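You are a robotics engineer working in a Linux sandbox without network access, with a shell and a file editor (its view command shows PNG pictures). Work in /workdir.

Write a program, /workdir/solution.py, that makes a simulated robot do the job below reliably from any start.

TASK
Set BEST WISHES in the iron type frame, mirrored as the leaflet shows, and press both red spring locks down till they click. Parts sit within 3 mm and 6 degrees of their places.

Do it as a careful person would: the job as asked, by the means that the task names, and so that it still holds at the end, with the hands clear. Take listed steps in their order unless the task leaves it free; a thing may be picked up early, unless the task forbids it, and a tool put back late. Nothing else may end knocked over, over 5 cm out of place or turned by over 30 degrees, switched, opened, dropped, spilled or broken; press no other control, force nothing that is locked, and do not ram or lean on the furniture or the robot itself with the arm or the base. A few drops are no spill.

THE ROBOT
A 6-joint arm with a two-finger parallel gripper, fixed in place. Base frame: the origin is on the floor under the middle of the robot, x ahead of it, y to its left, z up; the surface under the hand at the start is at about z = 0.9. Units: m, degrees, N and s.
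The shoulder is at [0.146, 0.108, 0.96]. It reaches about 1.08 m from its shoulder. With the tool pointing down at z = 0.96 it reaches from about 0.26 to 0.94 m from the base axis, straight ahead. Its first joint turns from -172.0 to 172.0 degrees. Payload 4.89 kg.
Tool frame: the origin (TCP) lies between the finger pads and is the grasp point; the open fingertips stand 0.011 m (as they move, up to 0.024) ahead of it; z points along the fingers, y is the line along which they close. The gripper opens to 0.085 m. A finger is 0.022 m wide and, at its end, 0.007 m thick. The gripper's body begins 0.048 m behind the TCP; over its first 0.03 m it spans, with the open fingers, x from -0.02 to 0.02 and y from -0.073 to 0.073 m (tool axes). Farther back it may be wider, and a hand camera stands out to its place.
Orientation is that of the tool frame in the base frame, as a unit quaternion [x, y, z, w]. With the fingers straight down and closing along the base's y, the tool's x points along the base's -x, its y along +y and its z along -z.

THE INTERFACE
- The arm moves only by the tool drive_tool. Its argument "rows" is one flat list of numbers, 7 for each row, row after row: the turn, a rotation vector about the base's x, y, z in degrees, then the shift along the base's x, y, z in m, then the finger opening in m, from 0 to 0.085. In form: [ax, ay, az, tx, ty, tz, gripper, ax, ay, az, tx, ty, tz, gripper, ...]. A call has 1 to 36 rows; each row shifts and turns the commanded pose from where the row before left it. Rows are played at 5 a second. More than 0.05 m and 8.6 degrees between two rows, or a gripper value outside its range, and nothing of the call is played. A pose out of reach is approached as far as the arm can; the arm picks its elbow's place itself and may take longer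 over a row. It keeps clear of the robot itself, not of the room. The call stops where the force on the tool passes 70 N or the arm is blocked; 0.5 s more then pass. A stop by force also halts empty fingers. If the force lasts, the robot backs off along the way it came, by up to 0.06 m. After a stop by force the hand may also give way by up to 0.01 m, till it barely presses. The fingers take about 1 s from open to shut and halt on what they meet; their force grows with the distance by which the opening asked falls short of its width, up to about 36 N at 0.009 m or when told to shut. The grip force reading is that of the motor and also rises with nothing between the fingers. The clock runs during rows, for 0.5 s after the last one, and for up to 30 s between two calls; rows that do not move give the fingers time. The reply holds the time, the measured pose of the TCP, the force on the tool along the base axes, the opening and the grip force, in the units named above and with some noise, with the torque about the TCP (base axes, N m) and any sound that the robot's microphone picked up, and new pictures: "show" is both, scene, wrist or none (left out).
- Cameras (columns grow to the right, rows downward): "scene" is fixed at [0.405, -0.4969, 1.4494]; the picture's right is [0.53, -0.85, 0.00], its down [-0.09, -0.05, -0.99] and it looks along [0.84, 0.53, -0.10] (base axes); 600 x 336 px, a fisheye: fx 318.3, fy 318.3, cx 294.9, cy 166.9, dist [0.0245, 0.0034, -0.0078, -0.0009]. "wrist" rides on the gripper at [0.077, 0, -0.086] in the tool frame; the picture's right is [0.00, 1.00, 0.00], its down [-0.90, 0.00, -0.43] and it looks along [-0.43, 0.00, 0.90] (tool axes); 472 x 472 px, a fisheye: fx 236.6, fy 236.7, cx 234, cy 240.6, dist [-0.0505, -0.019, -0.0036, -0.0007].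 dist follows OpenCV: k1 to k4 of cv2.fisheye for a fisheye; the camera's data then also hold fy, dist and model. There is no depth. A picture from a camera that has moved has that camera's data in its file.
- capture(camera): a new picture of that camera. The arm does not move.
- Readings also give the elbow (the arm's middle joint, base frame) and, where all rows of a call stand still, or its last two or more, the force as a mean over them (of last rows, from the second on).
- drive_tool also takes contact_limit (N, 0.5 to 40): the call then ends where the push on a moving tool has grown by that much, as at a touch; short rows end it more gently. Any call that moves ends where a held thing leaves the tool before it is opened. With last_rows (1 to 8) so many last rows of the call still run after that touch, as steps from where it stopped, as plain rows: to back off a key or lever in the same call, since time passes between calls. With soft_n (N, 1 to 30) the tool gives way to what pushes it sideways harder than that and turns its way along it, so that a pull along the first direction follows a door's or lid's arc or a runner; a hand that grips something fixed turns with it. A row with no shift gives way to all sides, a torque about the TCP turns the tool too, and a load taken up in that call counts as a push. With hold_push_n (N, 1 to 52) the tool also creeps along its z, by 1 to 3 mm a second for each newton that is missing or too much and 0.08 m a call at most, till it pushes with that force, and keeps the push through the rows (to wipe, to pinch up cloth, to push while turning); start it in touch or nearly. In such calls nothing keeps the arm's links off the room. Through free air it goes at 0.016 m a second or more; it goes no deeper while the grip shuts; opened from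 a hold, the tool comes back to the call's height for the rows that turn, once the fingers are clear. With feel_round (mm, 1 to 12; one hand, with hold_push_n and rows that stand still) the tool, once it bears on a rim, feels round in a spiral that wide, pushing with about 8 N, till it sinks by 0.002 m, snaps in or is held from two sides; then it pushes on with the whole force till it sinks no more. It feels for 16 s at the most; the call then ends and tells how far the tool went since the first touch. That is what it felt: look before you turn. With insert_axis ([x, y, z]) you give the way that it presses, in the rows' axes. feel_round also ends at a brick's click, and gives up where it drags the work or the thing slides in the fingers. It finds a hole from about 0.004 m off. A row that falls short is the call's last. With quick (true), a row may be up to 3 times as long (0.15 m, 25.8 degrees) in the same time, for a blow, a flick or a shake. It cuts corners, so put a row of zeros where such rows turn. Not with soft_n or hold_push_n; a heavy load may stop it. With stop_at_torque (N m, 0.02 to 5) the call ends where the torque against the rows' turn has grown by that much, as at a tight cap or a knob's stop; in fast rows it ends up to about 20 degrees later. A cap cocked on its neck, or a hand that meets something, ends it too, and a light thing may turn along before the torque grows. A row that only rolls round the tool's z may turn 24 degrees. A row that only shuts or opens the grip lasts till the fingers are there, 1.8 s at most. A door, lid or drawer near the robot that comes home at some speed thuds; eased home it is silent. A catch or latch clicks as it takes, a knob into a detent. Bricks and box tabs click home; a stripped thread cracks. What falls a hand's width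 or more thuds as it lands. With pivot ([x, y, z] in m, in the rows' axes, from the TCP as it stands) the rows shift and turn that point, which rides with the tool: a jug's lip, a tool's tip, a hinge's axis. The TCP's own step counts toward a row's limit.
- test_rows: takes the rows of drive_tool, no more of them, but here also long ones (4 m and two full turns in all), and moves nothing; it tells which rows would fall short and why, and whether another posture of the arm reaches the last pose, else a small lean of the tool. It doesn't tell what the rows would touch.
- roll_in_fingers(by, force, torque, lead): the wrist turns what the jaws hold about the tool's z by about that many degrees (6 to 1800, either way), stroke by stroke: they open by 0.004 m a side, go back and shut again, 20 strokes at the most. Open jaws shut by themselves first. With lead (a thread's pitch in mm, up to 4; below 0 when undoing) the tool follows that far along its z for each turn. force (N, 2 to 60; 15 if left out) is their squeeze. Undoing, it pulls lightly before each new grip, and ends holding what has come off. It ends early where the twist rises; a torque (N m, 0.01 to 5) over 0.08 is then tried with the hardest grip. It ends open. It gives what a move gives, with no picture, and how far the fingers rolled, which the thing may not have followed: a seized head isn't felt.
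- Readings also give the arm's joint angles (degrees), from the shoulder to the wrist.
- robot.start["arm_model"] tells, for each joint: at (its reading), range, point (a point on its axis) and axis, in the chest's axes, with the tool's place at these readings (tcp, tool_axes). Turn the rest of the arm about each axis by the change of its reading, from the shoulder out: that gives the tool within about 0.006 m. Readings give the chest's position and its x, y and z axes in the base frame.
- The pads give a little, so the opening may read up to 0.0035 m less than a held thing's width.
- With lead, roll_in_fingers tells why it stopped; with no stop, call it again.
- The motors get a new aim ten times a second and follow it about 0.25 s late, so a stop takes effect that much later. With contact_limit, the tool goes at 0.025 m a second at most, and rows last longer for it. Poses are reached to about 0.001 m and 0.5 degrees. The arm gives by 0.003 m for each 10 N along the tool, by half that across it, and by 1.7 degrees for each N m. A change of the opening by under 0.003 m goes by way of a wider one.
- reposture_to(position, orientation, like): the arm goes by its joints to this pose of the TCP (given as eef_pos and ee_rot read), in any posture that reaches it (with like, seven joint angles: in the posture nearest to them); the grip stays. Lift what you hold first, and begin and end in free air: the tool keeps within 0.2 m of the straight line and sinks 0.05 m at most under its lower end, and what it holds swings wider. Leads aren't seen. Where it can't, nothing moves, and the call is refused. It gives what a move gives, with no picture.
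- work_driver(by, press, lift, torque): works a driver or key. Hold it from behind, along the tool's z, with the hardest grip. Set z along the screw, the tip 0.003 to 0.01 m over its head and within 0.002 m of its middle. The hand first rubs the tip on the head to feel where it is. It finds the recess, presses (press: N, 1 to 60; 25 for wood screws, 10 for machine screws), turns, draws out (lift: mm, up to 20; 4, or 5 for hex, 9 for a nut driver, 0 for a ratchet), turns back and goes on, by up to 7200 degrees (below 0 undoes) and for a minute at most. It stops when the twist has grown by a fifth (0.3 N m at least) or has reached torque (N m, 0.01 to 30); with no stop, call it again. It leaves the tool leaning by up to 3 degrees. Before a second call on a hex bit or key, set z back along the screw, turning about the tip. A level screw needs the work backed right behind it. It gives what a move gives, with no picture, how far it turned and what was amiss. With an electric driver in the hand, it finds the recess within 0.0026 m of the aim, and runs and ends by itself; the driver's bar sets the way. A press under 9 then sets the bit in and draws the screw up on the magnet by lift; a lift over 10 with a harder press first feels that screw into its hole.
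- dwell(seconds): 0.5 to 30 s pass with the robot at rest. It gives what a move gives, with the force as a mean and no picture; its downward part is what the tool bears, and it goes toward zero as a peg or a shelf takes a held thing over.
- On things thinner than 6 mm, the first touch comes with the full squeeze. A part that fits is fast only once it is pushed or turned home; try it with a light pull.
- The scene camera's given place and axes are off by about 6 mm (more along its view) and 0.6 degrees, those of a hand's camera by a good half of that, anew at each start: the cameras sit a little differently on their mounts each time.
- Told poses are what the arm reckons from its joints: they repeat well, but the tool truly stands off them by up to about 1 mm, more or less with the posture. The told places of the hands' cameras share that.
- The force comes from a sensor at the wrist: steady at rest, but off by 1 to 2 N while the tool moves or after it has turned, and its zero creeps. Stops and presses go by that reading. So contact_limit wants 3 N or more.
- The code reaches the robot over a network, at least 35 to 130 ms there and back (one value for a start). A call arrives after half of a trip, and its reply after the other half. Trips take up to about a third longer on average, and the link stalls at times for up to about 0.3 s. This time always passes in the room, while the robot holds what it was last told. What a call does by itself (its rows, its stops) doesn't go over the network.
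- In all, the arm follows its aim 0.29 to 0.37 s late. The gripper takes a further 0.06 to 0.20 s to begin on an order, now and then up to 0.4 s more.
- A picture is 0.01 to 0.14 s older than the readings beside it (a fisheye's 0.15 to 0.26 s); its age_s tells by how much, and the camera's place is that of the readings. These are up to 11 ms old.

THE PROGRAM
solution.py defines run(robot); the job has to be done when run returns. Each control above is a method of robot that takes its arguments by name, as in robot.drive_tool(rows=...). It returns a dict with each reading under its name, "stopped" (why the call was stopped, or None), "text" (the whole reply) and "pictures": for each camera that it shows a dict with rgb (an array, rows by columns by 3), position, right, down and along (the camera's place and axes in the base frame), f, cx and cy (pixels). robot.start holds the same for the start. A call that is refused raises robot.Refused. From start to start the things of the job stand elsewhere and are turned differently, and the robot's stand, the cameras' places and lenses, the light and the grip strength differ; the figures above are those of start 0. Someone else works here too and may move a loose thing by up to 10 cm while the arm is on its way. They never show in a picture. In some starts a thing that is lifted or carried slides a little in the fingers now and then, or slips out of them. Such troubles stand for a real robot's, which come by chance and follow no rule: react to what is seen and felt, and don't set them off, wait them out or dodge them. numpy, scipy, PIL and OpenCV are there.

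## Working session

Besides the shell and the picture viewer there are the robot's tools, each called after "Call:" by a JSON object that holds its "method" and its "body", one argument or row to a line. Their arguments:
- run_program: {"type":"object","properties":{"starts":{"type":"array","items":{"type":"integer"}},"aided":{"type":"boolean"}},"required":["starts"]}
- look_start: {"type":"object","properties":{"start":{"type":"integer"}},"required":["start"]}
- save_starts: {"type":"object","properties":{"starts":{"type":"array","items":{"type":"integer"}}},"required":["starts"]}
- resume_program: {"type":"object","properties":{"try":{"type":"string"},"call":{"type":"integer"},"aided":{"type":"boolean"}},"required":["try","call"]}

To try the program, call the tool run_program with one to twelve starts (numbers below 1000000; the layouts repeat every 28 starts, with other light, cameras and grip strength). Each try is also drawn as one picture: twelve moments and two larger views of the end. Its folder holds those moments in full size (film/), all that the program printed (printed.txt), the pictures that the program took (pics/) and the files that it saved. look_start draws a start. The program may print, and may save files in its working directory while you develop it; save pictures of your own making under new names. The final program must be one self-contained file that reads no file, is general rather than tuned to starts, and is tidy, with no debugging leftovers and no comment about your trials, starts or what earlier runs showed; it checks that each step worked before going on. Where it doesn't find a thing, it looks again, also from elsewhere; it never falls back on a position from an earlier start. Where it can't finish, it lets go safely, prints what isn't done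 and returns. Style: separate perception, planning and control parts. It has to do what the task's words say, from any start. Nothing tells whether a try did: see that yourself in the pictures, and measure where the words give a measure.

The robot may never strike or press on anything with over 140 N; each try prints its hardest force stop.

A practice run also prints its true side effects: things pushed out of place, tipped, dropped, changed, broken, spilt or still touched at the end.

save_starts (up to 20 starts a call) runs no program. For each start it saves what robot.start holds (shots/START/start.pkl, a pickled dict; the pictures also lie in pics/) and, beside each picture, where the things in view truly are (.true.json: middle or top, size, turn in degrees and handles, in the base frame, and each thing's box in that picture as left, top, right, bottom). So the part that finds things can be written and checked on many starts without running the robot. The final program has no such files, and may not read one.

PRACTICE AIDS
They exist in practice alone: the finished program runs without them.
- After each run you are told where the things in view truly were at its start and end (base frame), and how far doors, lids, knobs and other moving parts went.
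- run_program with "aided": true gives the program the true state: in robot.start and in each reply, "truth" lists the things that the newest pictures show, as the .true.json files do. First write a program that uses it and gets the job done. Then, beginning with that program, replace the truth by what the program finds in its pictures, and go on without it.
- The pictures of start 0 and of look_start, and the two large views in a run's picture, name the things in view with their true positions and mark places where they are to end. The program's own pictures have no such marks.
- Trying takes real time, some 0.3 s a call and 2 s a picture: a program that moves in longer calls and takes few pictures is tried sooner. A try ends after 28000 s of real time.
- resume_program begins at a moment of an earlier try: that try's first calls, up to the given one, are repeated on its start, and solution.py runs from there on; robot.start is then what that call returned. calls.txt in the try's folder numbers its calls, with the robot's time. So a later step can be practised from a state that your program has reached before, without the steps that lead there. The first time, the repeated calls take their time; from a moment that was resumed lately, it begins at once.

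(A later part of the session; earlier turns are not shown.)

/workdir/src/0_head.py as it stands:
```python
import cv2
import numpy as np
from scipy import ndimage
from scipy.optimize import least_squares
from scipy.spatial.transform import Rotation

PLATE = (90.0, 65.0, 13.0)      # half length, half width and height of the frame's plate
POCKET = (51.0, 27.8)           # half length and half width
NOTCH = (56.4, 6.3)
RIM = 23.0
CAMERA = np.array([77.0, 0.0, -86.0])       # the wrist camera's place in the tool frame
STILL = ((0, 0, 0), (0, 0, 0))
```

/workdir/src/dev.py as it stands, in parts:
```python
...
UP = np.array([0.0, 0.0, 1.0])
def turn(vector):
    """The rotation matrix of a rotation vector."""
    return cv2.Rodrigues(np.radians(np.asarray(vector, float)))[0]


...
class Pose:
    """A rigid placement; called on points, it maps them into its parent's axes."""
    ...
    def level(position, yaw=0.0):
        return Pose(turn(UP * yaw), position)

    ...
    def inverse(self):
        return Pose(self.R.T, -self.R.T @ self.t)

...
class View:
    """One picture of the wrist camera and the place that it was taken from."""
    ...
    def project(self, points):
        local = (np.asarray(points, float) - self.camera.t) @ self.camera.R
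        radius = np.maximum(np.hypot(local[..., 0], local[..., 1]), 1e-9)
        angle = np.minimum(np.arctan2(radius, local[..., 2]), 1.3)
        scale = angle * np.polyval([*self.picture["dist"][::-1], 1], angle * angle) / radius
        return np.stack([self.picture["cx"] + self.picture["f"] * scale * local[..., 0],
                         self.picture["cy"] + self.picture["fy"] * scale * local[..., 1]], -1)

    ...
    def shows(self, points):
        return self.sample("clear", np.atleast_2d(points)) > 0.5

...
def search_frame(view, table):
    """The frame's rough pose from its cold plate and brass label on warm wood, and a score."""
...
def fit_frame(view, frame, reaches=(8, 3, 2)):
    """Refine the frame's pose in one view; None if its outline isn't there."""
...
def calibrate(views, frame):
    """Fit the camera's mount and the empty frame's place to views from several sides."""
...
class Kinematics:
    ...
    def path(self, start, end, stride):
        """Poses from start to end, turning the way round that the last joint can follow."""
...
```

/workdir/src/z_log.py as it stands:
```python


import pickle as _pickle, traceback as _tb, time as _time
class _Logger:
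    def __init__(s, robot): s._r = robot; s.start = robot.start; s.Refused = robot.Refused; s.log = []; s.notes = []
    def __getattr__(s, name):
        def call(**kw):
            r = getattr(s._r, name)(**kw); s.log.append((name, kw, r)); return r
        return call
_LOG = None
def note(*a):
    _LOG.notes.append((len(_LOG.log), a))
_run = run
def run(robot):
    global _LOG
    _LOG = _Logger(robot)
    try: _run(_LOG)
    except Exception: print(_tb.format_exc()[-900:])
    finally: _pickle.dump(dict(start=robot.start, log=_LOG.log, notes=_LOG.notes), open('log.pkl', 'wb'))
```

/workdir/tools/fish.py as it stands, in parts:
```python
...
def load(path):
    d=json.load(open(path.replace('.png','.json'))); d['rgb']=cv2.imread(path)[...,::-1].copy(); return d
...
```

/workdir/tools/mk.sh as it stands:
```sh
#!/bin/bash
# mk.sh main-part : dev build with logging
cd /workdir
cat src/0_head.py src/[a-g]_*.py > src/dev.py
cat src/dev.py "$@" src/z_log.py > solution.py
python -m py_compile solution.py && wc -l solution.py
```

Call:
{"method": "run_program", "body": {
  "starts": [0,1,3,4,5,7,8,9,10,11,13,14],
  "aided": true
}}

```text
start 0: the program ran to its end; ended at 59 s after 37 calls; force stops 0; side effects: none; picture: runs/008_start0/film.png
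truly, at the start (base frame, m): spacing bar middle [0.636, -0.085, 0.907], turned -144.0 degrees; diamond block middle [0.963, -0.014, 0.916], turned 128.0 degrees; letter t block middle [0.829, -0.213, 0.912], turned 101.0 degrees; letter s block middle [0.877, -0.18, 0.912], turned 128.0 degrees; letter e block middle [0.536, -0.377, 0.912], turned 140.0 degrees; letter b block middle [0.728, -0.002, 0.912], turned 77.0 degrees; diamond block middle [0.482, -0.361, 0.912], turned 60.0 degrees; letter s block middle [0.901, 0.131, 0.912], turned -94.0 degrees; letter e block middle [0.559, -0.357, 0.906], turned -140.0 degrees; letter h block middle [0.906, -0.059, 0.916], turned -129.0 degrees; letter s block middle [0.441, -0.169, 0.912], turned -171.0 degrees; letter i block middle [0.697, -0.361, 0.912], turned -32.0 degrees; letter w block middle [0.79, 0.147, 0.912], turned -140.0 degrees; spring lock middle [0.76, 0.107, 0.91], turned -55.0 degrees; spring lock middle [0.804, -0.258, 0.91], turned 115.0 degrees; letter o block middle [0.549, -0.244, 0.916], turned -148.0 degrees
truly, at the end (base frame, m): spacing bar middle [0.636, -0.085, 0.907], turned -144.0 degrees; letter t block middle [0.829, -0.213, 0.912], turned 101.0 degrees; letter s block middle [0.877, -0.18, 0.912], turned 128.0 degrees; letter e block middle [0.536, -0.377, 0.912], turned 140.0 degrees; letter b block middle [0.728, -0.002, 0.912], turned 77.0 degrees; diamond block middle [0.482, -0.361, 0.912], turned 60.0 degrees; letter s block middle [0.901, 0.131, 0.912], turned -94.0 degrees; letter e block middle [0.559, -0.357, 0.906], turned -140.0 degrees; letter i block middle [0.697, -0.361, 0.912], turned -32.0 degrees; letter w block middle [0.79, 0.147, 0.912], turned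 -140.0 degrees; spring lock middle [0.76, 0.107, 0.91], turned -55.0 degrees; spring lock middle [0.804, -0.258, 0.91], turned 115.0 degrees; type tray middle [0.586, -0.25, 0.905], turned -142.0 degrees; letter o block middle [0.549, -0.244, 0.916], turned -148.0 degrees; type setting leaflet middle [0.936, -0.328, 1.033], turned -135.0 degrees; purple swatch card middle [0.439, -0.609, 0.915], turned -135.0 degrees
start score 0.88
cal [ 5.76 -4.02  3.7  -0.34  0.18  0.31] [ 753.2 -145.   900. ] -135.14 0.16
touch 899.8 [0.2, 0.3, 1.1]

start 1: the program ran to its end; ended at 61 s after 37 calls; force stops 0; side effects: none; picture: runs/008_start1/film.png
truly, at the start (base frame, m): spacing bar middle [0.853, -0.061, 0.907], turned -49.0 degrees; diamond block middle [0.734, -0.197, 0.912], turned -46.0 degrees; letter t block middle [0.267, -0.252, 0.907], turned -14.0 degrees; letter s block middle [0.676, -0.226, 0.912], turned -10.0 degrees; letter e block middle [0.417, -0.443, 0.912], turned 155.0 degrees; letter b block middle [0.521, -0.044, 0.912], turned 59.0 degrees; diamond block middle [0.444, -0.048, 0.912], turned 102.0 degrees; letter s block middle [0.608, 0.03, 0.916], turned -79.0 degrees; letter e block middle [0.345, -0.392, 0.912], turned -64.0 degrees; letter h block middle [0.467, -0.154, 0.912], turned 117.0 degrees; letter s block middle [0.477, -0.297, 0.916], turned 169.0 degrees; letter i block middle [0.465, -0.48, 0.912], turned 166.0 degrees; letter w block middle [0.699, -0.072, 0.916], turned 131.0 degrees; spring lock middle [0.387, -0.088, 0.91], turned -32.0 degrees; spring lock middle [0.436, -0.106, 0.91], turned -124.0 degrees; type tray middle [0.641, 0.007, 0.905], turned -133.0 degrees
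truly, at the end (base frame, m): diamond block middle [0.734, -0.197, 0.912], turned -46.0 degrees; letter t block middle [0.267, -0.252, 0.907], turned -14.0 degrees; letter s block middle [0.676, -0.226, 0.912], turned -10.0 degrees; letter e block middle [0.417, -0.443, 0.912], turned 155.0 degrees; letter e block middle [0.345, -0.392, 0.912], turned -64.0 degrees; letter h block middle [0.467, -0.154, 0.912], turned 117.0 degrees; letter s block middle [0.477, -0.297, 0.916], turned 169.0 degrees; letter i block middle [0.465, -0.48, 0.912], turned 166.0 degrees; spring lock middle [0.436, -0.106, 0.91], turned -124.0 degrees; type tray middle [0.424, -0.304, 0.905], turned -135.0 degrees; letter o block middle [0.386, -0.302, 0.916], turned -141.0 degrees; type setting leaflet middle [0.763, -0.355, 1.033], turned -136.0 degrees; purple swatch card middle [0.263, -0.644, 0.915], turned -135.0 degrees; iron type frame middle [0.576, -0.18, 0.911], turned -135.0 degrees; orange swatch card middle [0.201, -0.582, 0.915], turned -135.0 degrees; card rest middle [0.17, -0.551, 0.907], turned -135.0 degrees
start score 0.89
cal [ 0.24 -3.05 -3.74 -0.37  0.03  0.17] [ 577.  -180.4  900. ] -135.09 0.18
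touch 900.7 [0.0, 0.1, -0.4]

start 3: the program ran to its end; ended at 60 s after 37 calls; force stops 0; side effects: none; picture: runs/008_start3/film.png
truly, at the start (base frame, m): spacing bar middle [0.571, -0.133, 0.907], turned -120.0 degrees; diamond block middle [0.751, -0.312, 0.912], turned 4.0 degrees; letter t block middle [0.652, -0.443, 0.912], turned 42.0 degrees; letter s block middle [0.774, -0.269, 0.912], turned 146.0 degrees; letter e block middle [0.645, 0.02, 0.912], turned 148.0 degrees; letter b block middle [0.983, -0.224, 0.912], turned -89.0 degrees; diamond block middle [0.555, -0.355, 0.916], turned 85.0 degrees; letter s block middle [0.676, 0.053, 0.912], turned 11.0 degrees; letter e block middle [0.724, -0.347, 0.912], turned 162.0 degrees; letter h block middle [0.539, -0.091, 0.912], turned 92.0 degrees; letter s block middle [0.513, -0.375, 0.916], turned -113.0 degrees; letter i block middle [0.391, -0.419, 0.912], turned 59.0 degrees; letter w block middle [0.819, -0.216, 0.912], turned 179.0 degrees; spring lock middle [0.587, -0.011, 0.91], turned 48.0 degrees; spring lock middle [0.417, -0.176, 0.91], turned 63.0 degrees; letter o block middle [0.475, -0.323, 0.916], turned -136.0 degrees
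truly, at the end (base frame, m): diamond block middle [0.751, -0.312, 0.912], turned 4.0 degrees; letter t block middle [0.652, -0.443, 0.912], turned 42.0 degrees; letter s block middle [0.774, -0.269, 0.912], turned 146.0 degrees; diamond block middle [0.555, -0.355, 0.916], turned 85.0 degrees; letter e block middle [0.724, -0.347, 0.912], turned 162.0 degrees; letter s block middle [0.513, -0.375, 0.916], turned -113.0 degrees; letter i block middle [0.391, -0.419, 0.912], turned 59.0 degrees; letter w block middle [0.819, -0.216, 0.912], turned 179.0 degrees; type tray middle [0.513, -0.321, 0.905], turned -130.0 degrees; letter o block middle [0.475, -0.323, 0.916], turned -136.0 degrees; type setting leaflet middle [0.841, -0.432, 1.033], turned -134.0 degrees; purple swatch card middle [0.369, -0.68, 0.915], turned -135.0 degrees; iron type frame middle [0.682, -0.215, 0.911], turned -135.0 degrees; orange swatch card middle [0.307, -0.618, 0.915], turned -135.0 degrees; card rest middle [0.276, -0.587, 0.907], turned -135.0 degrees; front cover middle [0.247, -0.558, 0.916], turned -135.0 degrees
start score 0.92
cal [1.84 0.38 4.74 0.   0.47 0.2 ] [ 682.1 -215.3  900. ] -134.96 0.16
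touch 900.2 [0.2, 0.4, 0.1]

start 4: the program ran to its end; ended at 63 s after 39 calls; force stops 0; side effects: none; picture: runs/008_start4/film.png
truly, at the start (base frame, m): spacing bar middle [0.609, -0.053, 0.907], turned -137.0 degrees; diamond block middle [0.898, -0.049, 0.916], turned -46.0 degrees; letter t block middle [0.496, -0.018, 0.912], turned -52.0 degrees; letter s block middle [0.863, -0.14, 0.912], turned -96.0 degrees; letter e block middle [0.517, -0.144, 0.916], turned 34.0 degrees; letter b block middle [0.778, 0.229, 0.912], turned 91.0 degrees; diamond block middle [0.569, -0.018, 0.912], turned 161.0 degrees; letter e block middle [0.609, -0.3, 0.916], turned 162.0 degrees; letter h block middle [1.0, -0.059, 0.912], turned 89.0 degrees; letter s block middle [0.594, 0.013, 0.912], turned -126.0 degrees; letter i block middle [0.427, -0.135, 0.912], turned -49.0 degrees; letter w block middle [1.025, -0.01, 0.912], turned -4.0 degrees; spring lock middle [0.718, 0.022, 0.91], turned 163.0 degrees; spring lock middle [0.515, -0.055, 0.91], turned 10.0 degrees; letter o block middle [0.505, -0.248, 0.916], turned -147.0 degrees; type tray middle [0.543, -0.253, 0.905], turned -141.0 degrees
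truly, at the end (base frame, m): spacing bar middle [0.609, -0.053, 0.907], turned -137.0 degrees; letter t block middle [0.496, -0.018, 0.912], turned -52.0 degrees; letter s block middle [0.863, -0.14, 0.912], turned -96.0 degrees; letter e block middle [0.517, -0.144, 0.916], turned 34.0 degrees; letter b block middle [0.778, 0.229, 0.912], turned 91.0 degrees; diamond block middle [0.569, -0.018, 0.912], turned 161.0 degrees; letter e block middle [0.609, -0.3, 0.916], turned 162.0 degrees; letter s block middle [0.594, 0.013, 0.912], turned -126.0 degrees; letter i block middle [0.427, -0.135, 0.912], turned -49.0 degrees; spring lock middle [0.718, 0.022, 0.91], turned 163.0 degrees; spring lock middle [0.515, -0.055, 0.91], turned 10.0 degrees; type tray middle [0.543, -0.253, 0.905], turned -141.0 degrees; letter o block middle [0.505, -0.248, 0.916], turned -147.0 degrees; type setting leaflet middle [0.893, -0.293, 1.033], turned -135.0 degrees; purple swatch card middle [0.404, -0.574, 0.915], turned -135.0 degrees; iron type frame middle [0.718, -0.109, 0.911], turned -135.0 degrees
start score 0.68
over score 0.90
cal [ 0.28 -1.22 -1.87 -0.01  0.03  0.14] [ 717.5 -109.6  900. ] -135.09 0.15
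touch 900.3 [0.4, 0.3, 1.5]

start 5: the program ran to its end; ended at 64 s after 39 calls; force stops 0; side effects: none; picture: runs/008_start5/film.png
truly, at the start (base frame, m): spacing bar middle [0.605, -0.128, 0.907], turned -131.0 degrees; letter t block middle [0.492, -0.14, 0.912], turned 140.0 degrees; letter s block middle [0.804, 0.073, 0.912], turned -163.0 degrees; letter e block middle [0.595, -0.05, 0.912], turned 86.0 degrees; letter b block middle [0.634, -0.015, 0.912], turned 107.0 degrees; diamond block middle [0.424, -0.358, 0.912], turned 61.0 degrees; letter s block middle [0.83, -0.218, 0.912], turned 30.0 degrees; letter e block middle [0.4, -0.208, 0.912], turned 108.0 degrees; letter h block middle [0.751, 0.013, 0.916], turned -125.0 degrees; letter s block middle [0.574, -0.4, 0.916], turned 156.0 degrees; letter i block middle [0.434, -0.246, 0.912], turned 40.0 degrees; letter w block middle [0.69, -0.08, 0.912], turned -47.0 degrees; spring lock middle [0.386, -0.258, 0.91], turned -168.0 degrees; spring lock middle [0.542, -0.116, 0.91], turned 31.0 degrees
truly, at the end (base frame, m): spacing bar middle [0.605, -0.128, 0.907], turned -131.0 degrees; letter t block middle [0.492, -0.14, 0.912], turned 140.0 degrees; letter s block middle [0.804, 0.073, 0.912], turned -163.0 degrees; diamond block middle [0.424, -0.358, 0.912], turned 61.0 degrees; letter s block middle [0.83, -0.218, 0.912], turned 30.0 degrees; letter e block middle [0.4, -0.208, 0.912], turned 108.0 degrees; letter s block middle [0.574, -0.4, 0.916], turned 156.0 degrees; letter i block middle [0.434, -0.246, 0.912], turned 40.0 degrees; spring lock middle [0.386, -0.258, 0.91], turned -168.0 degrees; spring lock middle [0.542, -0.116, 0.91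], turned 31.0 degrees; type tray middle [0.566, -0.34, 0.905], turned -135.0 degrees; letter o block middle [0.528, -0.338, 0.916], turned -141.0 degrees; type setting leaflet middle [0.871, -0.391, 1.033], turned -137.0 degrees; purple swatch card middle [0.369, -0.68, 0.915], turned -135.0 degrees; iron type frame middle [0.682, -0.216, 0.911], turned -135.0 degrees; orange swatch card middle [0.307, -0.618, 0.915], turned -135.0 degrees
start score 0.66
over score 0.93
cal [ 0.68  3.17 -4.03 -0.06 -0.09  0.13] [ 682.  -215.9  900. ] -135.01 0.18
touch 900.0 [-0.4, 0.0, 0.8]

start 7: the program ran to its end; ended at 59 s after 37 calls; force stops 0; side effects: none; picture: runs/008_start7/film.png
truly, at the start (base frame, m): spacing bar middle [0.631, -0.089, 0.907], turned 18.0 degrees; diamond block middle [0.554, -0.055, 0.912], turned -101.0 degrees; letter t block middle [0.406, -0.313, 0.912], turned 163.0 degrees; letter s block middle [0.689, 0.086, 0.912], turned 157.0 degrees; letter e block middle [0.627, -0.367, 0.916], turned -179.0 degrees; letter b block middle [0.823, -0.266, 0.912], turned -138.0 degrees; diamond block middle [0.739, -0.32, 0.912], turned 159.0 degrees; letter s block middle [0.847, -0.207, 0.912], turned 11.0 degrees; letter e block middle [0.605, -0.391, 0.916], turned -134.0 degrees; letter h block middle [0.862, 0.099, 0.912], turned -117.0 degrees; letter s block middle [0.541, -0.428, 0.912], turned 35.0 degrees; letter i block middle [0.704, -0.355, 0.912], turned 9.0 degrees; letter w block middle [0.595, -0.032, 0.912], turned -105.0 degrees; spring lock middle [0.762, 0.133, 0.91], turned -72.0 degrees; spring lock middle [0.466, -0.152, 0.91], turned 177.0 degrees; letter o block middle [0.528, -0.302,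 0.916], turned -141.0 degrees
truly, at the end (base frame, m): spacing bar middle [0.631, -0.089, 0.907], turned 18.0 degrees; diamond block middle [0.554, -0.055, 0.912], turned -101.0 degrees; letter s block middle [0.689, 0.086, 0.912], turned 157.0 degrees; letter e block middle [0.627, -0.367, 0.916], turned -179.0 degrees; letter b block middle [0.823, -0.266, 0.912], turned -138.0 degrees; diamond block middle [0.739, -0.32, 0.912], turned 159.0 degrees; letter s block middle [0.847, -0.207, 0.912], turned 11.0 degrees; letter e block middle [0.605, -0.391, 0.916], turned -134.0 degrees; letter h block middle [0.862, 0.099, 0.912], turned -117.0 degrees; letter s block middle [0.541, -0.428, 0.912], turned 35.0 degrees; letter i block middle [0.704, -0.355, 0.912], turned 9.0 degrees; letter w block middle [0.595, -0.032, 0.912], turned -105.0 degrees; spring lock middle [0.762, 0.133, 0.91], turned -72.0 degrees; type tray middle [0.566, -0.304, 0.905], turned -135.0 degrees; letter o block middle [0.528, -0.302, 0.916], turned -141.0 degrees; type setting leaflet middle [0.901, -0.363, 1.033], turned -135.0 degrees
start score 0.91
cal [ 2.46  1.72 -6.26 -0.13  0.28 -0.19] [ 717.9 -179.6  900. ] -135.1 0.15
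touch 900.0 [-0.2, -0.4, 1.2]

start 8: the program ran to its end; ended at 60 s after 37 calls; force stops 0; side effects: none; picture: runs/008_start8/film.png
truly, at the start (base frame, m): spacing bar middle [0.439, -0.121, 0.907], turned -40.0 degrees; diamond block middle [0.644, 0.137, 0.912], turned 98.0 degrees; letter t block middle [0.494, -0.102, 0.912], turned 31.0 degrees; letter s block middle [0.569, 0.037, 0.912], turned -48.0 degrees; letter e block middle [0.289, -0.208, 0.912], turned 90.0 degrees; letter b block middle [0.724, -0.011, 0.916], turned -4.0 degrees; diamond block middle [0.416, -0.411, 0.912], turned -86.0 degrees; letter s block middle [0.586, 0.111, 0.912], turned 119.0 degrees; letter e block middle [0.345, -0.152, 0.912], turned 63.0 degrees; letter h block middle [0.424, -0.052, 0.912], turned 139.0 degrees; letter s block middle [0.698, -0.255, 0.912], turned 133.0 degrees; letter i block middle [0.524, 0.028, 0.912], turned 113.0 degrees; letter w block middle [0.761, -0.05, 0.916], turned -84.0 degrees; spring lock middle [0.575, -0.03, 0.91], turned 105.0 degrees; spring lock middle [0.668, 0.192, 0.91], turned -176.0 degrees; letter o block middle [0.422, -0.267, 0.916], turned -141.0 degrees
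truly, at the end (base frame, m): spacing bar middle [0.439, -0.121, 0.907], turned -40.0 degrees; diamond block middle [0.644, 0.137, 0.912], turned 98.0 degrees; letter t block middle [0.494, -0.102, 0.912], turned 31.0 degrees; letter e block middle [0.289, -0.208, 0.912], turned 90.0 degrees; diamond block middle [0.416, -0.411, 0.912], turned -86.0 degrees; letter e block middle [0.345, -0.152, 0.912], turned 63.0 degrees; letter s block middle [0.698, -0.255, 0.912], turned 133.0 degrees; spring lock middle [0.668, 0.192, 0.91], turned -176.0 degrees; type tray middle [0.46, -0.269, 0.905], turned -135.0 degrees; letter o block middle [0.422, -0.267, 0.916], turned -141.0 degrees; type setting leaflet middle [0.795, -0.328, 1.033], turned -135.0 degrees; purple swatch card middle [0.298, -0.609, 0.915], turned -135.0 degrees; iron type frame middle [0.612, -0.145, 0.911], turned -135.0 degrees; orange swatch card middle [0.236, -0.547, 0.915], turned -135.0 degrees; card rest middle [0.205, -0.516, 0.907], turned -135.0 degrees; front cover middle [0.176, -0.487, 0.916], turned -135.0 degrees
start score 0.96
cal [-1.53  1.98 -1.23 -0.29 -0.08  0.01] [ 611.8 -144.8  900. ] -134.96 0.14
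touch 900.2 [0.8, -0.1, -0.4]

start 9: the program ran to its end; ended at 62 s after 39 calls; force stops 0; side effects: none; picture: runs/008_start9/film.png
truly, at the start (base frame, m): spacing bar middle [0.678, 0.072, 0.907], turned -145.0 degrees; diamond block middle [0.987, 0.012, 0.912], turned -33.0 degrees; letter t block middle [0.628, -0.212, 0.916], turned -59.0 degrees; letter s block middle [0.828, 0.273, 0.912], turned -163.0 degrees; letter e block middle [0.548, -0.291, 0.912], turned 177.0 degrees; letter b block middle [0.628, 0.002, 0.912], turned 129.0 degrees; diamond block middle [0.499, 0.025, 0.912], turned -70.0 degrees; letter s block middle [0.604, 0.068, 0.912], turned 166.0 degrees; letter e block middle [0.424, -0.218, 0.912], turned -152.0 degrees; letter h block middle [0.71, 0.184, 0.916], turned 75.0 degrees; letter s block middle [0.488, -0.026, 0.912], turned 115.0 degrees; letter i block middle [0.385, -0.162, 0.912], turned -6.0 degrees; letter w block middle [0.861, -0.07, 0.912], turned -131.0 degrees; spring lock middle [0.797, -0.135, 0.91], turned -59.0 degrees; spring lock middle [0.653, 0.142, 0.91], turned -70.0 degrees; type tray middle [0.8, 0.155, 0.905], turned -132.0 degrees
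truly, at the end (base frame, m): spacing bar middle [0.678, 0.072, 0.907], turned -145.0 degrees; diamond block middle [0.987, 0.012, 0.912], turned -33.0 degrees; letter t block middle [0.628, -0.212, 0.916], turned -59.0 degrees; letter s block middle [0.828, 0.273, 0.912], turned -163.0 degrees; letter e block middle [0.548, -0.291, 0.912], turned 177.0 degrees; letter b block middle [0.628, 0.002, 0.912], turned 129.0 degrees; diamond block middle [0.499, 0.025, 0.912], turned -70.0 degrees; letter s block middle [0.604, 0.068, 0.912], turned 166.0 degrees; letter e block middle [0.424, -0.218, 0.912], turned -152.0 degrees; letter h block middle [0.71, 0.184, 0.916], turned 75.0 degrees; letter s block middle [0.488, -0.026, 0.912], turned 115.0 degrees; letter w block middle [0.861, -0.07, 0.912], turned -131.0 degrees; spring lock middle [0.797, -0.135, 0.91], turned -59.0 degrees; spring lock middle [0.653, 0.142, 0.91], turned -70.0 degrees; type tray middle [0.566, -0.163, 0.905], turned -135.0 degrees; letter o block middle [0.528, -0.161, 0.916], turned -141.0 degrees
start score 0.72
over score 0.94
cal [ 2.38 -0.52 -0.39 -0.13 -0.03  0.24] [717.8 -38.8 900. ] -135.07 0.17
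touch 900.3 [0.0, 0.1, 0.6]

start 10: the program ran to its end; ended at 64 s after 39 calls; force stops 0; side effects: none; picture: runs/008_start10/film.png
truly, at the start (base frame, m): spacing bar middle [0.661, 0.052, 0.907], turned -141.0 degrees; diamond block middle [0.788, 0.201, 0.916], turned 154.0 degrees; letter t block middle [0.487, 0.005, 0.912], turned -111.0 degrees; letter s block middle [0.842, -0.043, 0.912], turned 121.0 degrees; letter e block middle [0.605, -0.292, 0.916], turned -10.0 degrees; letter b block middle [0.706, 0.128, 0.912], turned -55.0 degrees; diamond block middle [0.793, -0.107, 0.912], turned 64.0 degrees; letter s block middle [0.928, 0.173, 0.912], turned 46.0 degrees; letter e block middle [0.519, -0.111, 0.916], turned 134.0 degrees; letter h block middle [0.891, 0.051, 0.916], turned 22.0 degrees; letter s block middle [0.856, -0.086, 0.912], turned 173.0 degrees; letter i block middle [0.375, -0.206, 0.912], turned -5.0 degrees; letter w block middle [0.556, 0.069, 0.912], turned 113.0 degrees; spring lock middle [0.753, -0.134, 0.91], turned -82.0 degrees; spring lock middle [0.555, -0.002, 0.91], turned -21.0 degrees; orange swatch card middle [0.342, -0.441, 0.915], turned -135.0 degrees
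truly, at the end (base frame, m): spacing bar middle [0.661, 0.052, 0.907], turned -141.0 degrees; diamond block middle [0.788, 0.201, 0.916], turned 154.0 degrees; letter t block middle [0.487, 0.005, 0.912], turned -111.0 degrees; letter s block middle [0.842, -0.043, 0.912], turned 121.0 degrees; letter e block middle [0.605, -0.292, 0.916], turned -10.0 degrees; letter b block middle [0.706, 0.128, 0.912], turned -55.0 degrees; diamond block middle [0.793, -0.107, 0.912], turned 64.0 degrees; letter s block middle [0.928, 0.173, 0.912], turned 46.0 degrees; letter e block middle [0.519, -0.111, 0.916], turned 134.0 degrees; letter h block middle [0.891, 0.051, 0.916], turned 22.0 degrees; letter s block middle [0.856, -0.086, 0.912], turned 173.0 degrees; letter w block middle [0.556, 0.069, 0.912], turned 113.0 degrees; spring lock middle [0.753, -0.134, 0.91], turned -82.0 degrees; spring lock middle [0.555, -0.002, 0.91], turned -21.0 degrees; type tray middle [0.566, -0.212, 0.905], turned -139.0 degrees; letter o block middle [0.528, -0.208, 0.916], turned -145.0 degrees
start score 0.58
over score 0.90
cal [-0.9   5.72 -2.87 -0.49  0.05  0.52] [717.8 -38.7 900. ] -135.21 0.15
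touch 899.9 [0.3, -0.2, 0.2]

start 11: the program ran to its end; ended at 58 s after 37 calls; force stops 0; side effects: none; picture: runs/008_start11/film.png
truly, at the start (base frame, m): spacing bar middle [0.444, -0.143, 0.907], turned -60.0 degrees; diamond block middle [0.898, -0.17, 0.912], turned -33.0 degrees; letter t block middle [0.565, -0.034, 0.912], turned 91.0 degrees; letter s block middle [0.759, -0.23, 0.912], turned -76.0 degrees; letter e block middle [0.375, -0.441, 0.912], turned 88.0 degrees; letter b block middle [0.922, -0.131, 0.912], turned -141.0 degrees; diamond block middle [0.371, -0.279, 0.916], turned 68.0 degrees; letter s block middle [0.605, -0.083, 0.912], turned -132.0 degrees; letter e block middle [0.461, -0.232, 0.912], turned 142.0 degrees; letter h block middle [0.523, -0.102, 0.912], turned 63.0 degrees; letter s block middle [0.491, -0.423, 0.916], turned -144.0 degrees; letter i block middle [0.344, -0.213, 0.912], turned 1.0 degrees; letter w block middle [0.477, -0.089, 0.912], turned -133.0 degrees; spring lock middle [0.806, 0.011, 0.91], turned -113.0 degrees; spring lock middle [0.673, -0.346, 0.91], turned -169.0 degrees; letter o block middle [0.422, -0.338, 0.916], turned -141.0 degrees
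truly, at the end (base frame, m): spacing bar middle [0.444, -0.143, 0.907], turned -60.0 degrees; diamond block middle [0.898, -0.17, 0.912], turned -33.0 degrees; letter t block middle [0.565, -0.034, 0.912], turned 91.0 degrees; letter s block middle [0.759, -0.23, 0.912], turned -76.0 degrees; letter e block middle [0.375, -0.441, 0.912], turned 88.0 degrees; diamond block middle [0.371, -0.279, 0.916], turned 68.0 degrees; letter s block middle [0.605, -0.083, 0.912], turned -132.0 degrees; letter e block middle [0.461, -0.232, 0.912], turned 142.0 degrees; letter h block middle [0.523, -0.102, 0.912], turned 63.0 degrees; letter s block middle [0.491, -0.423, 0.916], turned -144.0 degrees; letter i block middle [0.344, -0.213, 0.912], turned 1.0 degrees; letter w block middle [0.477, -0.089, 0.912], turned -133.0 degrees; spring lock middle [0.673, -0.346, 0.91], turned -169.0 degrees; type tray middle [0.46, -0.339, 0.905], turned -135.0 degrees; letter o block middle [0.422, -0.338, 0.916], turned -141.0 degrees; type setting leaflet middle [0.786, -0.415, 1.033], turned -134.0 degrees
start score 0.85
cal [ 3.43  5.74  0.97  0.13 -0.07  0.56] [ 612.2 -215.9  900. ] -135.07 0.14
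touch 900.8 [0.1, -0.1, 0.7]

start 13: the program ran to its end; ended at 60 s after 39 calls; force stops 0; side effects: none; picture: runs/008_start13/film.png
truly, at the start (base frame, m): spacing bar middle [0.598, -0.15, 0.907], turned -44.0 degrees; diamond block middle [0.716, -0.122, 0.912], turned -13.0 degrees; letter t block middle [0.522, -0.517, 0.912], turned 174.0 degrees; letter s block middle [0.87, -0.178, 0.916], turned -135.0 degrees; letter e block middle [0.404, -0.314, 0.912], turned 3.0 degrees; letter b block middle [0.728, 0.016, 0.912], turned -3.0 degrees; diamond block middle [0.598, -0.449, 0.916], turned 45.0 degrees; letter s block middle [0.874, 0.012, 0.912], turned 22.0 degrees; letter e block middle [0.554, -0.248, 0.912], turned -176.0 degrees; letter h block middle [0.921, -0.155, 0.916], turned 70.0 degrees; letter s block middle [0.646, -0.046, 0.912], turned -20.0 degrees; letter i block middle [0.634, -0.423, 0.916], turned -56.0 degrees; letter w block middle [0.815, -0.294, 0.912], turned 151.0 degrees; spring lock middle [0.546, -0.179, 0.91], turned -48.0 degrees; spring lock middle [0.627, -0.116, 0.91], turned 87.0 degrees; green swatch card middle [0.218, -0.528, 0.915], turned -135.0 degrees
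truly, at the end (base frame, m): spacing bar middle [0.598, -0.15, 0.907], turned -44.0 degrees; diamond block middle [0.716, -0.122, 0.912], turned -13.0 degrees; letter t block middle [0.522, -0.517, 0.912], turned 174.0 degrees; letter s block middle [0.87, -0.178, 0.916], turned -135.0 degrees; letter b block middle [0.728, 0.016, 0.912], turned -3.0 degrees; diamond block middle [0.598, -0.449, 0.916], turned 45.0 degrees; letter s block middle [0.874, 0.012, 0.912], turned 22.0 degrees; letter e block middle [0.554, -0.248, 0.912], turned -176.0 degrees; letter h block middle [0.921, -0.155, 0.916], turned 70.0 degrees; letter s block middle [0.646, -0.046, 0.912], turned -20.0 degrees; letter i block middle [0.634, -0.423, 0.916], turned -56.0 degrees; letter w block middle [0.815, -0.294, 0.912], turned 151.0 degrees; spring lock middle [0.546, -0.179, 0.91], turned -48.0 degrees; spring lock middle [0.627, -0.116, 0.91], turned 87.0 degrees; type tray middle [0.566, -0.375, 0.905], turned -135.0 degrees; letter o block middle [0.528, -0.373, 0.916], turned -141.0 degrees
start score 0.72
over score 0.93
cal [-0.14  0.53 -0.64 -0.17  0.18 -0.22] [ 717.6 -251.   900. ] -134.96 0.14
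touch 900.3 [0.6, 0.1, 0.4]

start 14: the program ran to its end; ended at 64 s after 39 calls; force stops 0; side effects: none; picture: runs/008_start14/film.png
truly, at the start (base frame, m): spacing bar middle [0.685, -0.1, 0.907], turned 73.0 degrees; letter t block middle [0.706, -0.285, 0.912], turned 138.0 degrees; letter s block middle [0.913, 0.108, 0.912], turned -136.0 degrees; letter e block middle [0.561, -0.4, 0.912], turned 59.0 degrees; letter b block middle [0.652, -0.035, 0.912], turned 5.0 degrees; diamond block middle [0.597, -0.183, 0.912], turned -34.0 degrees; letter e block middle [0.466, -0.286, 0.912], turned 15.0 degrees; letter h block middle [0.98, -0.096, 0.916], turned 114.0 degrees; letter s block middle [0.803, -0.351, 0.912], turned 177.0 degrees; letter i block middle [0.587, -0.252, 0.916], turned -139.0 degrees; letter w block middle [0.881, 0.056, 0.916], turned -106.0 degrees; spring lock middle [0.8, 0.084, 0.91], turned -163.0 degrees; spring lock middle [0.699, 0.0, 0.91], turned -48.0 degrees; iron type frame middle [0.788, -0.18, 0.911], turned -135.0 degrees; letter o block middle [0.592, -0.316, 0.916], turned -138.0 degrees; type tray middle [0.631, -0.315, 0.905], turned -132.0 degrees
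truly, at the end (base frame, m): spacing bar middle [0.685, -0.1, 0.907], turned 73.0 degrees; diamond block middle [0.868, -0.254, 0.912], turned 90.0 degrees; letter t block middle [0.706, -0.285, 0.912], turned 138.0 degrees; letter e block middle [0.561, -0.4, 0.912], turned 59.0 degrees; letter b block middle [0.652, -0.035, 0.912], turned 5.0 degrees; letter h block middle [0.98, -0.096, 0.916], turned 114.0 degrees; letter s block middle [0.803, -0.351, 0.912], turned 177.0 degrees; letter i block middle [0.587, -0.252, 0.916], turned -139.0 degrees; letter w block middle [0.881, 0.056, 0.916], turned -106.0 degrees; spring lock middle [0.8, 0.084, 0.91], turned -163.0 degrees; spring lock middle [0.699, 0.0, 0.91], turned -48.0 degrees; type tray middle [0.631, -0.315, 0.905], turned -132.0 degrees; letter o block middle [0.592, -0.316, 0.916], turned -138.0 degrees; type setting leaflet middle [0.945, -0.392, 1.033], turned -134.0 degrees; purple swatch card middle [0.475, -0.644, 0.915], turned -135.0 degrees; iron type frame middle [0.788, -0.18, 0.911], turned -135.0 degrees
start score 0.76
over score 0.85
cal [-0.12 -0.52 -5.96 -0.21 -0.27 -0.36] [ 788.2 -179.1  900. ] -134.99 0.14
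touch 900.4 [0.7, 0.4, 1.0]
```

```bash
cd /workdir; cat > src/d_parts.py <<'E'


def arc(x, y, radius_x, radius_y, start, end):
    angles = np.radians(np.linspace(start, end, 12))
    return list(zip(x + radius_x * np.cos(angles), y + radius_y * np.sin(angles)))


class Kind:
    """A sort of part. Its axes: origin in the middle of its top, x along the row, z up.

    It is known by a mark on its top: a raised letter, or the part's own coloured body."""

    SCALE, SPAN = 10, (70, 20)

    def __init__(self, name, size, strokes=None, relief=1.5, symmetric=False):
        self.name, self.size = name, np.array(size, float)
        self.relief, self.symmetric = relief, symmetric
        self.lettered = strokes is not None
        x, y = np.meshgrid(*(np.arange(-s * self.SCALE, s * self.SCALE + 1) / self.SCALE for s in self.SPAN))
        margin = 1.25 if self.lettered else 0
        mark = ((abs(x) <= size[0] / 2 - margin) & (abs(y) <= size[1] / 2 - margin)).astype(np.uint8)
        if self.lettered:
            lines = [np.round(self.SCALE * (np.array(s) + self.SPAN)).astype(np.int32) for s in strokes]
            mark &= cv2.polylines(np.zeros_like(mark), lines, False, 1, 23)
        self.mark = mark.astype(np.float32)
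        self.half = self.size[:2] / 2 + (-0.3 if self.lettered else 3.0)

    def pattern(self, points, ray=(0, 0, 1), blur=0.5):
        """How much of the mark covers points of the plane at its foot, seen along a ray."""
        swept = self.mark
        for share in np.linspace(0, 1, 2 + int(self.relief))[1:]:
            offset = -self.SCALE * share * self.relief * np.clip(np.divide(ray[:2], ray[2]), -2, 2)
            move = np.float32([[1, 0, offset[0]], [0, 1, offset[1]]])
            swept = np.maximum(swept, cv2.warpAffine(self.mark, move, self.mark.shape[::-1]))
        swept = cv2.GaussianBlur(swept, (0, 0), blur * self.SCALE)
        return ndimage.map_coordinates(swept, (self.SCALE * (points[..., :2] + self.SPAN)).T[::-1], order=1).T


def block(name, width, *strokes, symmetric=False):
    return Kind(name, (width, 21, 23), strokes, symmetric=symmetric)


def across(y):
    return [(-12, y), (12, y)]


def upright(x):
    return [(x, -12), (x, 12)]


S_HALF = arc(0, 4.1, 4.55, 3.9, 158, -55) + [(0, 0)]
LETTERS = {kind.name: kind for kind in (
    block("B", 14.8, upright(4.95), [(6, 8)] + arc(-0.4, 4.1, 3.9, 3.9, 90, 270) + [(5, 0.2)],
          arc(-0.85, -3.9, 4.1, 4.1, 90, 270) + [(6, -8)]),
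    block("E", 13.0, upright(4.05), across(8), across(-8), [(4, 0), (-2.7, 0)]),
    block("H", 16.0, upright(-5.55), upright(5.55), across(0), symmetric=True),
    block("I", 8.2, upright(0), symmetric=True),
    block("L", 12.2, upright(3.65), across(-8)),
    block("O", 15.6, arc(0, 2.6, 5.4, 5.4, 0, 180) + arc(0, -2.6, 5.4, 5.4, 180, 360) + [(5.4, 2.6)],
          symmetric=True),
    block("S", 13.9, S_HALF, -np.array(S_HALF), symmetric=True),
    block("T", 14.4, across(8), upright(0)[:1] + [(0, 8)]),
    block("W", 22.0, [(-8.9, 10), (-4.2, -8.8), (0, 7.0), (4.2, -8.8), (8.9, 10)]),
    block("*", 15.1, [(0, 5.6), (4.7, 0), (0, -5.6), (-4.7, 0), (0, 5.6)], arc(0, 0, 3, 3, 0, 360),
          symmetric=True))}
LOCK = Kind("lock", (14, 21, 21), relief=5.0, symmetric=True)
BAR = Kind("bar", (112, 12, 15), relief=15.0, symmetric=True)
E
cat > tools/gl3.py <<'E'
import sys; sys.path.insert(0,'src')
from dev import *
import pickle
A=pickle.load(open('/tmp/A.pkl','rb'))
r=0.2; xs=np.arange(-16,16.01,r); ys=xs[::-1]
G=np.stack(np.meshgrid(xs,ys),-1); out=[]
for k,K in LETTERS.items():
    im=A['diamond block' if k=='*' else f'letter {k.lower()} block'][1]
    im=np.exp(1.2*im)
    m=(abs(G[...,0])<K.half[0]-.2)&(abs(G[...,1])<K.half[1]-.2)
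    t=K.pattern(G,blur=.35)
    def samp(p):
        Q=G@turn(UP*p[2])[:2,:2].T*p[3]+p[:2]
        return ndimage.map_coordinates(im,[(16-Q[...,1])/r,(Q[...,0]+16)/r],order=1)
    nz=lambda a:(a-a.mean())/a.std()
    f=least_squares(lambda p:nz(samp(p)[m])+nz(t[m]),[0,0,0,1.],diff_step=None,x_scale=[1,1,3,.05])
    s=samp(f.x); print(k,np.round(f.x,3),'ncc %.3f'%(1-np.mean(f.fun**2)/2))
    d=np.zeros_like(s); d[m]=f.fun
    out.append(np.vstack([t*255,128+d*90])[:,20:-20])
cv2.imwrite('v/a.png',cv2.resize(np.clip(np.hstack(out),0,255).astype(np.uint8),None,fx=1.4,fy=1.4))
E
tools/mk.sh src/x_collect.py; python tools/gl3.py
```

```text
522 solution.py
B [-0.107 -0.568  0.537  0.998] ncc 0.914
E [-0.173  0.123 -0.059  0.998] ncc 0.947
H [-0.297  0.234  0.218  1.009] ncc 0.950
I [-0.278  0.157 -0.12   1.003] ncc 0.976
L [-0.086 -0.024 -0.021  0.997] ncc 0.926
O [ 0.141  0.048 -0.156  0.991] ncc 0.949
S [ 0.035  0.13  -0.006  0.992] ncc 0.965
T [-0.287  0.107 -0.236  1.003] ncc 0.967
W [ 0.179 -0.028 -0.263  1.001] ncc 0.924
* [0.017 0.089 0.205 1.019] ncc 0.959
```

View /workdir/v/a.png

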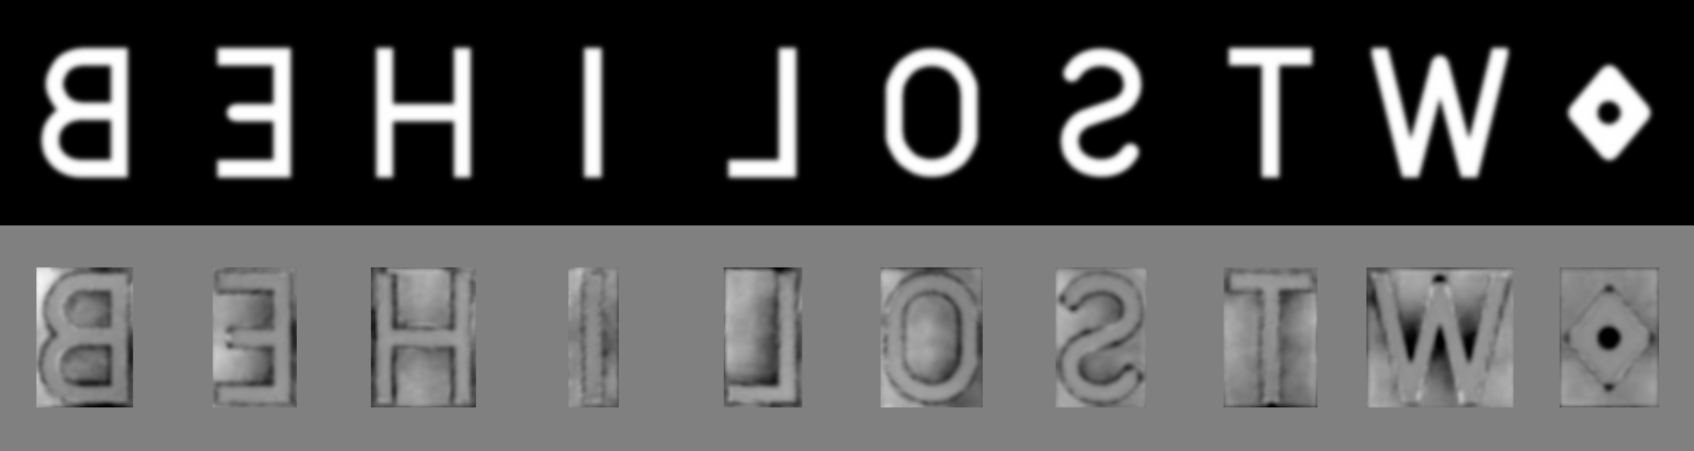

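```bash
cd /workdir; sed -i 's/margin = 1.25 if/margin = 1.2 if/; s/lines, False, 1, 23)/lines, False, 1, 24)/' src/d_parts.py
cat > tools/ds.py <<'E'
import sys; sys.path.insert(0,'src')
from dev import *
import pickle,glob,os,time
np.set_printoptions(suppress=True,linewidth=200,precision=2,floatmode='fixed')
def kname(n):
    if 'diamond' in n: return '*'
    if n.startswith('letter'): return n[7].upper()
    return {'spring lock':'lock','spacing bar':'bar'}.get(n)
def load(run):
    D=pickle.load(open(run+'/log.pkl','rb')); L=D['log']
    tags={i-1:a[0] for i,a in D['notes']}
    reps=[];last=D['start'];T={}
    for i,(n,kw,r) in enumerate(L):
        last={**last,**r}
        if n=='capture': reps.append((tags.get(i),last))
    for r in [D['start']]+[r for _,r in reps]:
        for t in r.get('truth',[]):
            T[(t['name'],tuple(t['centre']))]=t
    m=View(D['start']).mount
    if not os.path.exists(run+'/cal.pkl'):
        V=[View(r,m) for t,r in reps if t=='calib']
        F,sc=search_frame(V[0],900.); F=fit_frame(V[0],F,(20,8,3)); F.t[2]=900
        m,F,_=calibrate(V,F); pickle.dump((m,F.t,F.yaw),open(run+'/cal.pkl','wb'))
    m,Ft,Fy=pickle.load(open(run+'/cal.pkl','rb'))
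    return [View(r,m) for t,r in reps if t in('calib','survey')],Pose.level(Ft,Fy),list(T.values())
RUNS=sorted(glob.glob('runs/00[78]_start*'),key=lambda s:int(s.split('start')[1]))
E
cat > tools/t1.py <<'E'
import sys; sys.path.insert(0,'tools')
from ds import *
crops=[];bars=[]
for run in RUNS:
    V,F,T=load(run); P=[t for t in T if kname(t['name'])]
    Q=np.array([F.inverse()(1000*np.array(t['centre'])) for t in P])
    lf=[t for t in T if 'leaflet' in t['name']][0]
    print(run,len(V),len(P),[kname(t['name']) for t in P if t['tilt']>5],Q.min(0)[:2],Q.max(0)[:2],'leaf',F.inverse()(1000*np.array(lf['centre'])),lf['size'],lf['yaw'], 'L',[F.inverse()(1000*np.array(t['centre']))[:2] for t in P if kname(t['name'])=='L'])
    for t in P:
        c=1000*np.array(t['centre'])
        if t['tilt']>5:
            vs=sorted([v for v in V if v.shows(c)[0]],key=lambda v:np.linalg.norm(v.camera.t-c))[:5]
            r=[cv2.resize(cv2.getRectSubPix(v.rgb,(70,70),tuple(map(float,v.project(c)))),None,fx=4,fy=4,interpolation=cv2.INTER_CUBIC) for v in vs]
            crops.append(np.hstack(r+[r[0]*0]*(5-len(r))))
        if t['name']=='spacing bar':
            v=sorted([v for v in V if v.shows(c)[0]],key=lambda v:np.linalg.norm(v.camera.t-c))[0]
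            bars.append(cv2.getRectSubPix(v.rgb,(200,200),tuple(map(float,v.project(c)))))
bars+=[bars[0]*0]*(14-len(bars))
cv2.imwrite('v/a.png',np.clip(np.vstack(crops+[np.hstack(bars[:7]),np.hstack(bars[7:])]),0,255).astype(np.uint8)[...,::-1])
E
tools/mk.sh src/x_collect.py; python tools/t1.py
```

```text
522 solution.py
runs/008_start0 16 17 ['E'] [-299.42 -203.19] [344.63 115.95] leaf [ -0.45 258.68 133.00] [0.42, 0.193, 0.265] -135.0 L [array([-221.17,    7.12])]
runs/008_start1 16 17 ['T'] [-279.72 -199.60] [313.74 133.09] leaf [ -8.42 254.95 133.00] [0.42, 0.193, 0.265] -136.0 L [array([-205.21,  -60.02])]
runs/007_start2 16 17 [] [-288.83 -204.54] [217.49 131.37] leaf [ -0.85 258.43 133.00] [0.42, 0.193, 0.265] -135.0 L [array([-220.96,    7.67])]
runs/008_start3 16 17 [] [-220.76 -215.36] [349.83 219.09] leaf [ 41.07 265.57 133.00] [0.42, 0.193, 0.265] -134.0 L [array([-220.76,    8.38])]
runs/008_start4 16 17 ['S'] [-288.12 -221.27] [248.19 163.58] leaf [  5.16 253.77 133.00] [0.42, 0.193, 0.265] -135.0 L [array([-221.43,    8.04])]
runs/008_start5 16 17 [] [-290.48 -204.97] [282.98 226.28] leaf [ -9.83 257.44 133.00] [0.42, 0.193, 0.265] -137.0 L [array([-221.20,    7.79])]
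runs/008_start7 16 17 [] [-298.76 -208.51] [315.06 135.40] leaf [ -0.25 259.17 133.00] [0.42, 0.193, 0.265] -135.0 L [array([-221.15,    7.77])]
runs/008_start8 16 17 [] [-278.02 -199.04] [326.73 138.83] leaf [  0.20 259.05 133.00] [0.42, 0.193, 0.265] -135.0 L [array([-214.93,   23.03])]
runs/008_start9 16 17 [] [-298.25 -199.72] [334.55 154.16] leaf [ 31.51 262.64 133.00] [0.42, 0.193, 0.265] -134.0 L [array([-223.39,  -52.31])]
runs/008_start10 16 17 [] [-298.30 -193.59] [361.16 130.96] leaf [-53.17 258.99 133.00] [0.42, 0.193, 0.265] -134.0 L [array([-229.70,   -5.40])]
runs/008_start11 16 17 [] [-297.42 -191.48] [326.94 169.36] leaf [ 17.62 263.70 133.00] [0.42, 0.193, 0.265] -134.0 L [array([-221.09,    7.45])]
runs/008_start13 16 17 [] [-296.63 -195.57] [326.42  99.25] leaf [-62.35 257.66 133.00] [0.42, 0.193, 0.265] -132.0 L [array([-221.62,    8.16])]
runs/008_start14 16 17 [] [-291.25 -198.16] [316.88 172.40] leaf [ 39.74 261.45 133.00] [0.42, 0.193, 0.265] -134.0 L [array([-220.52,    8.35])]
```

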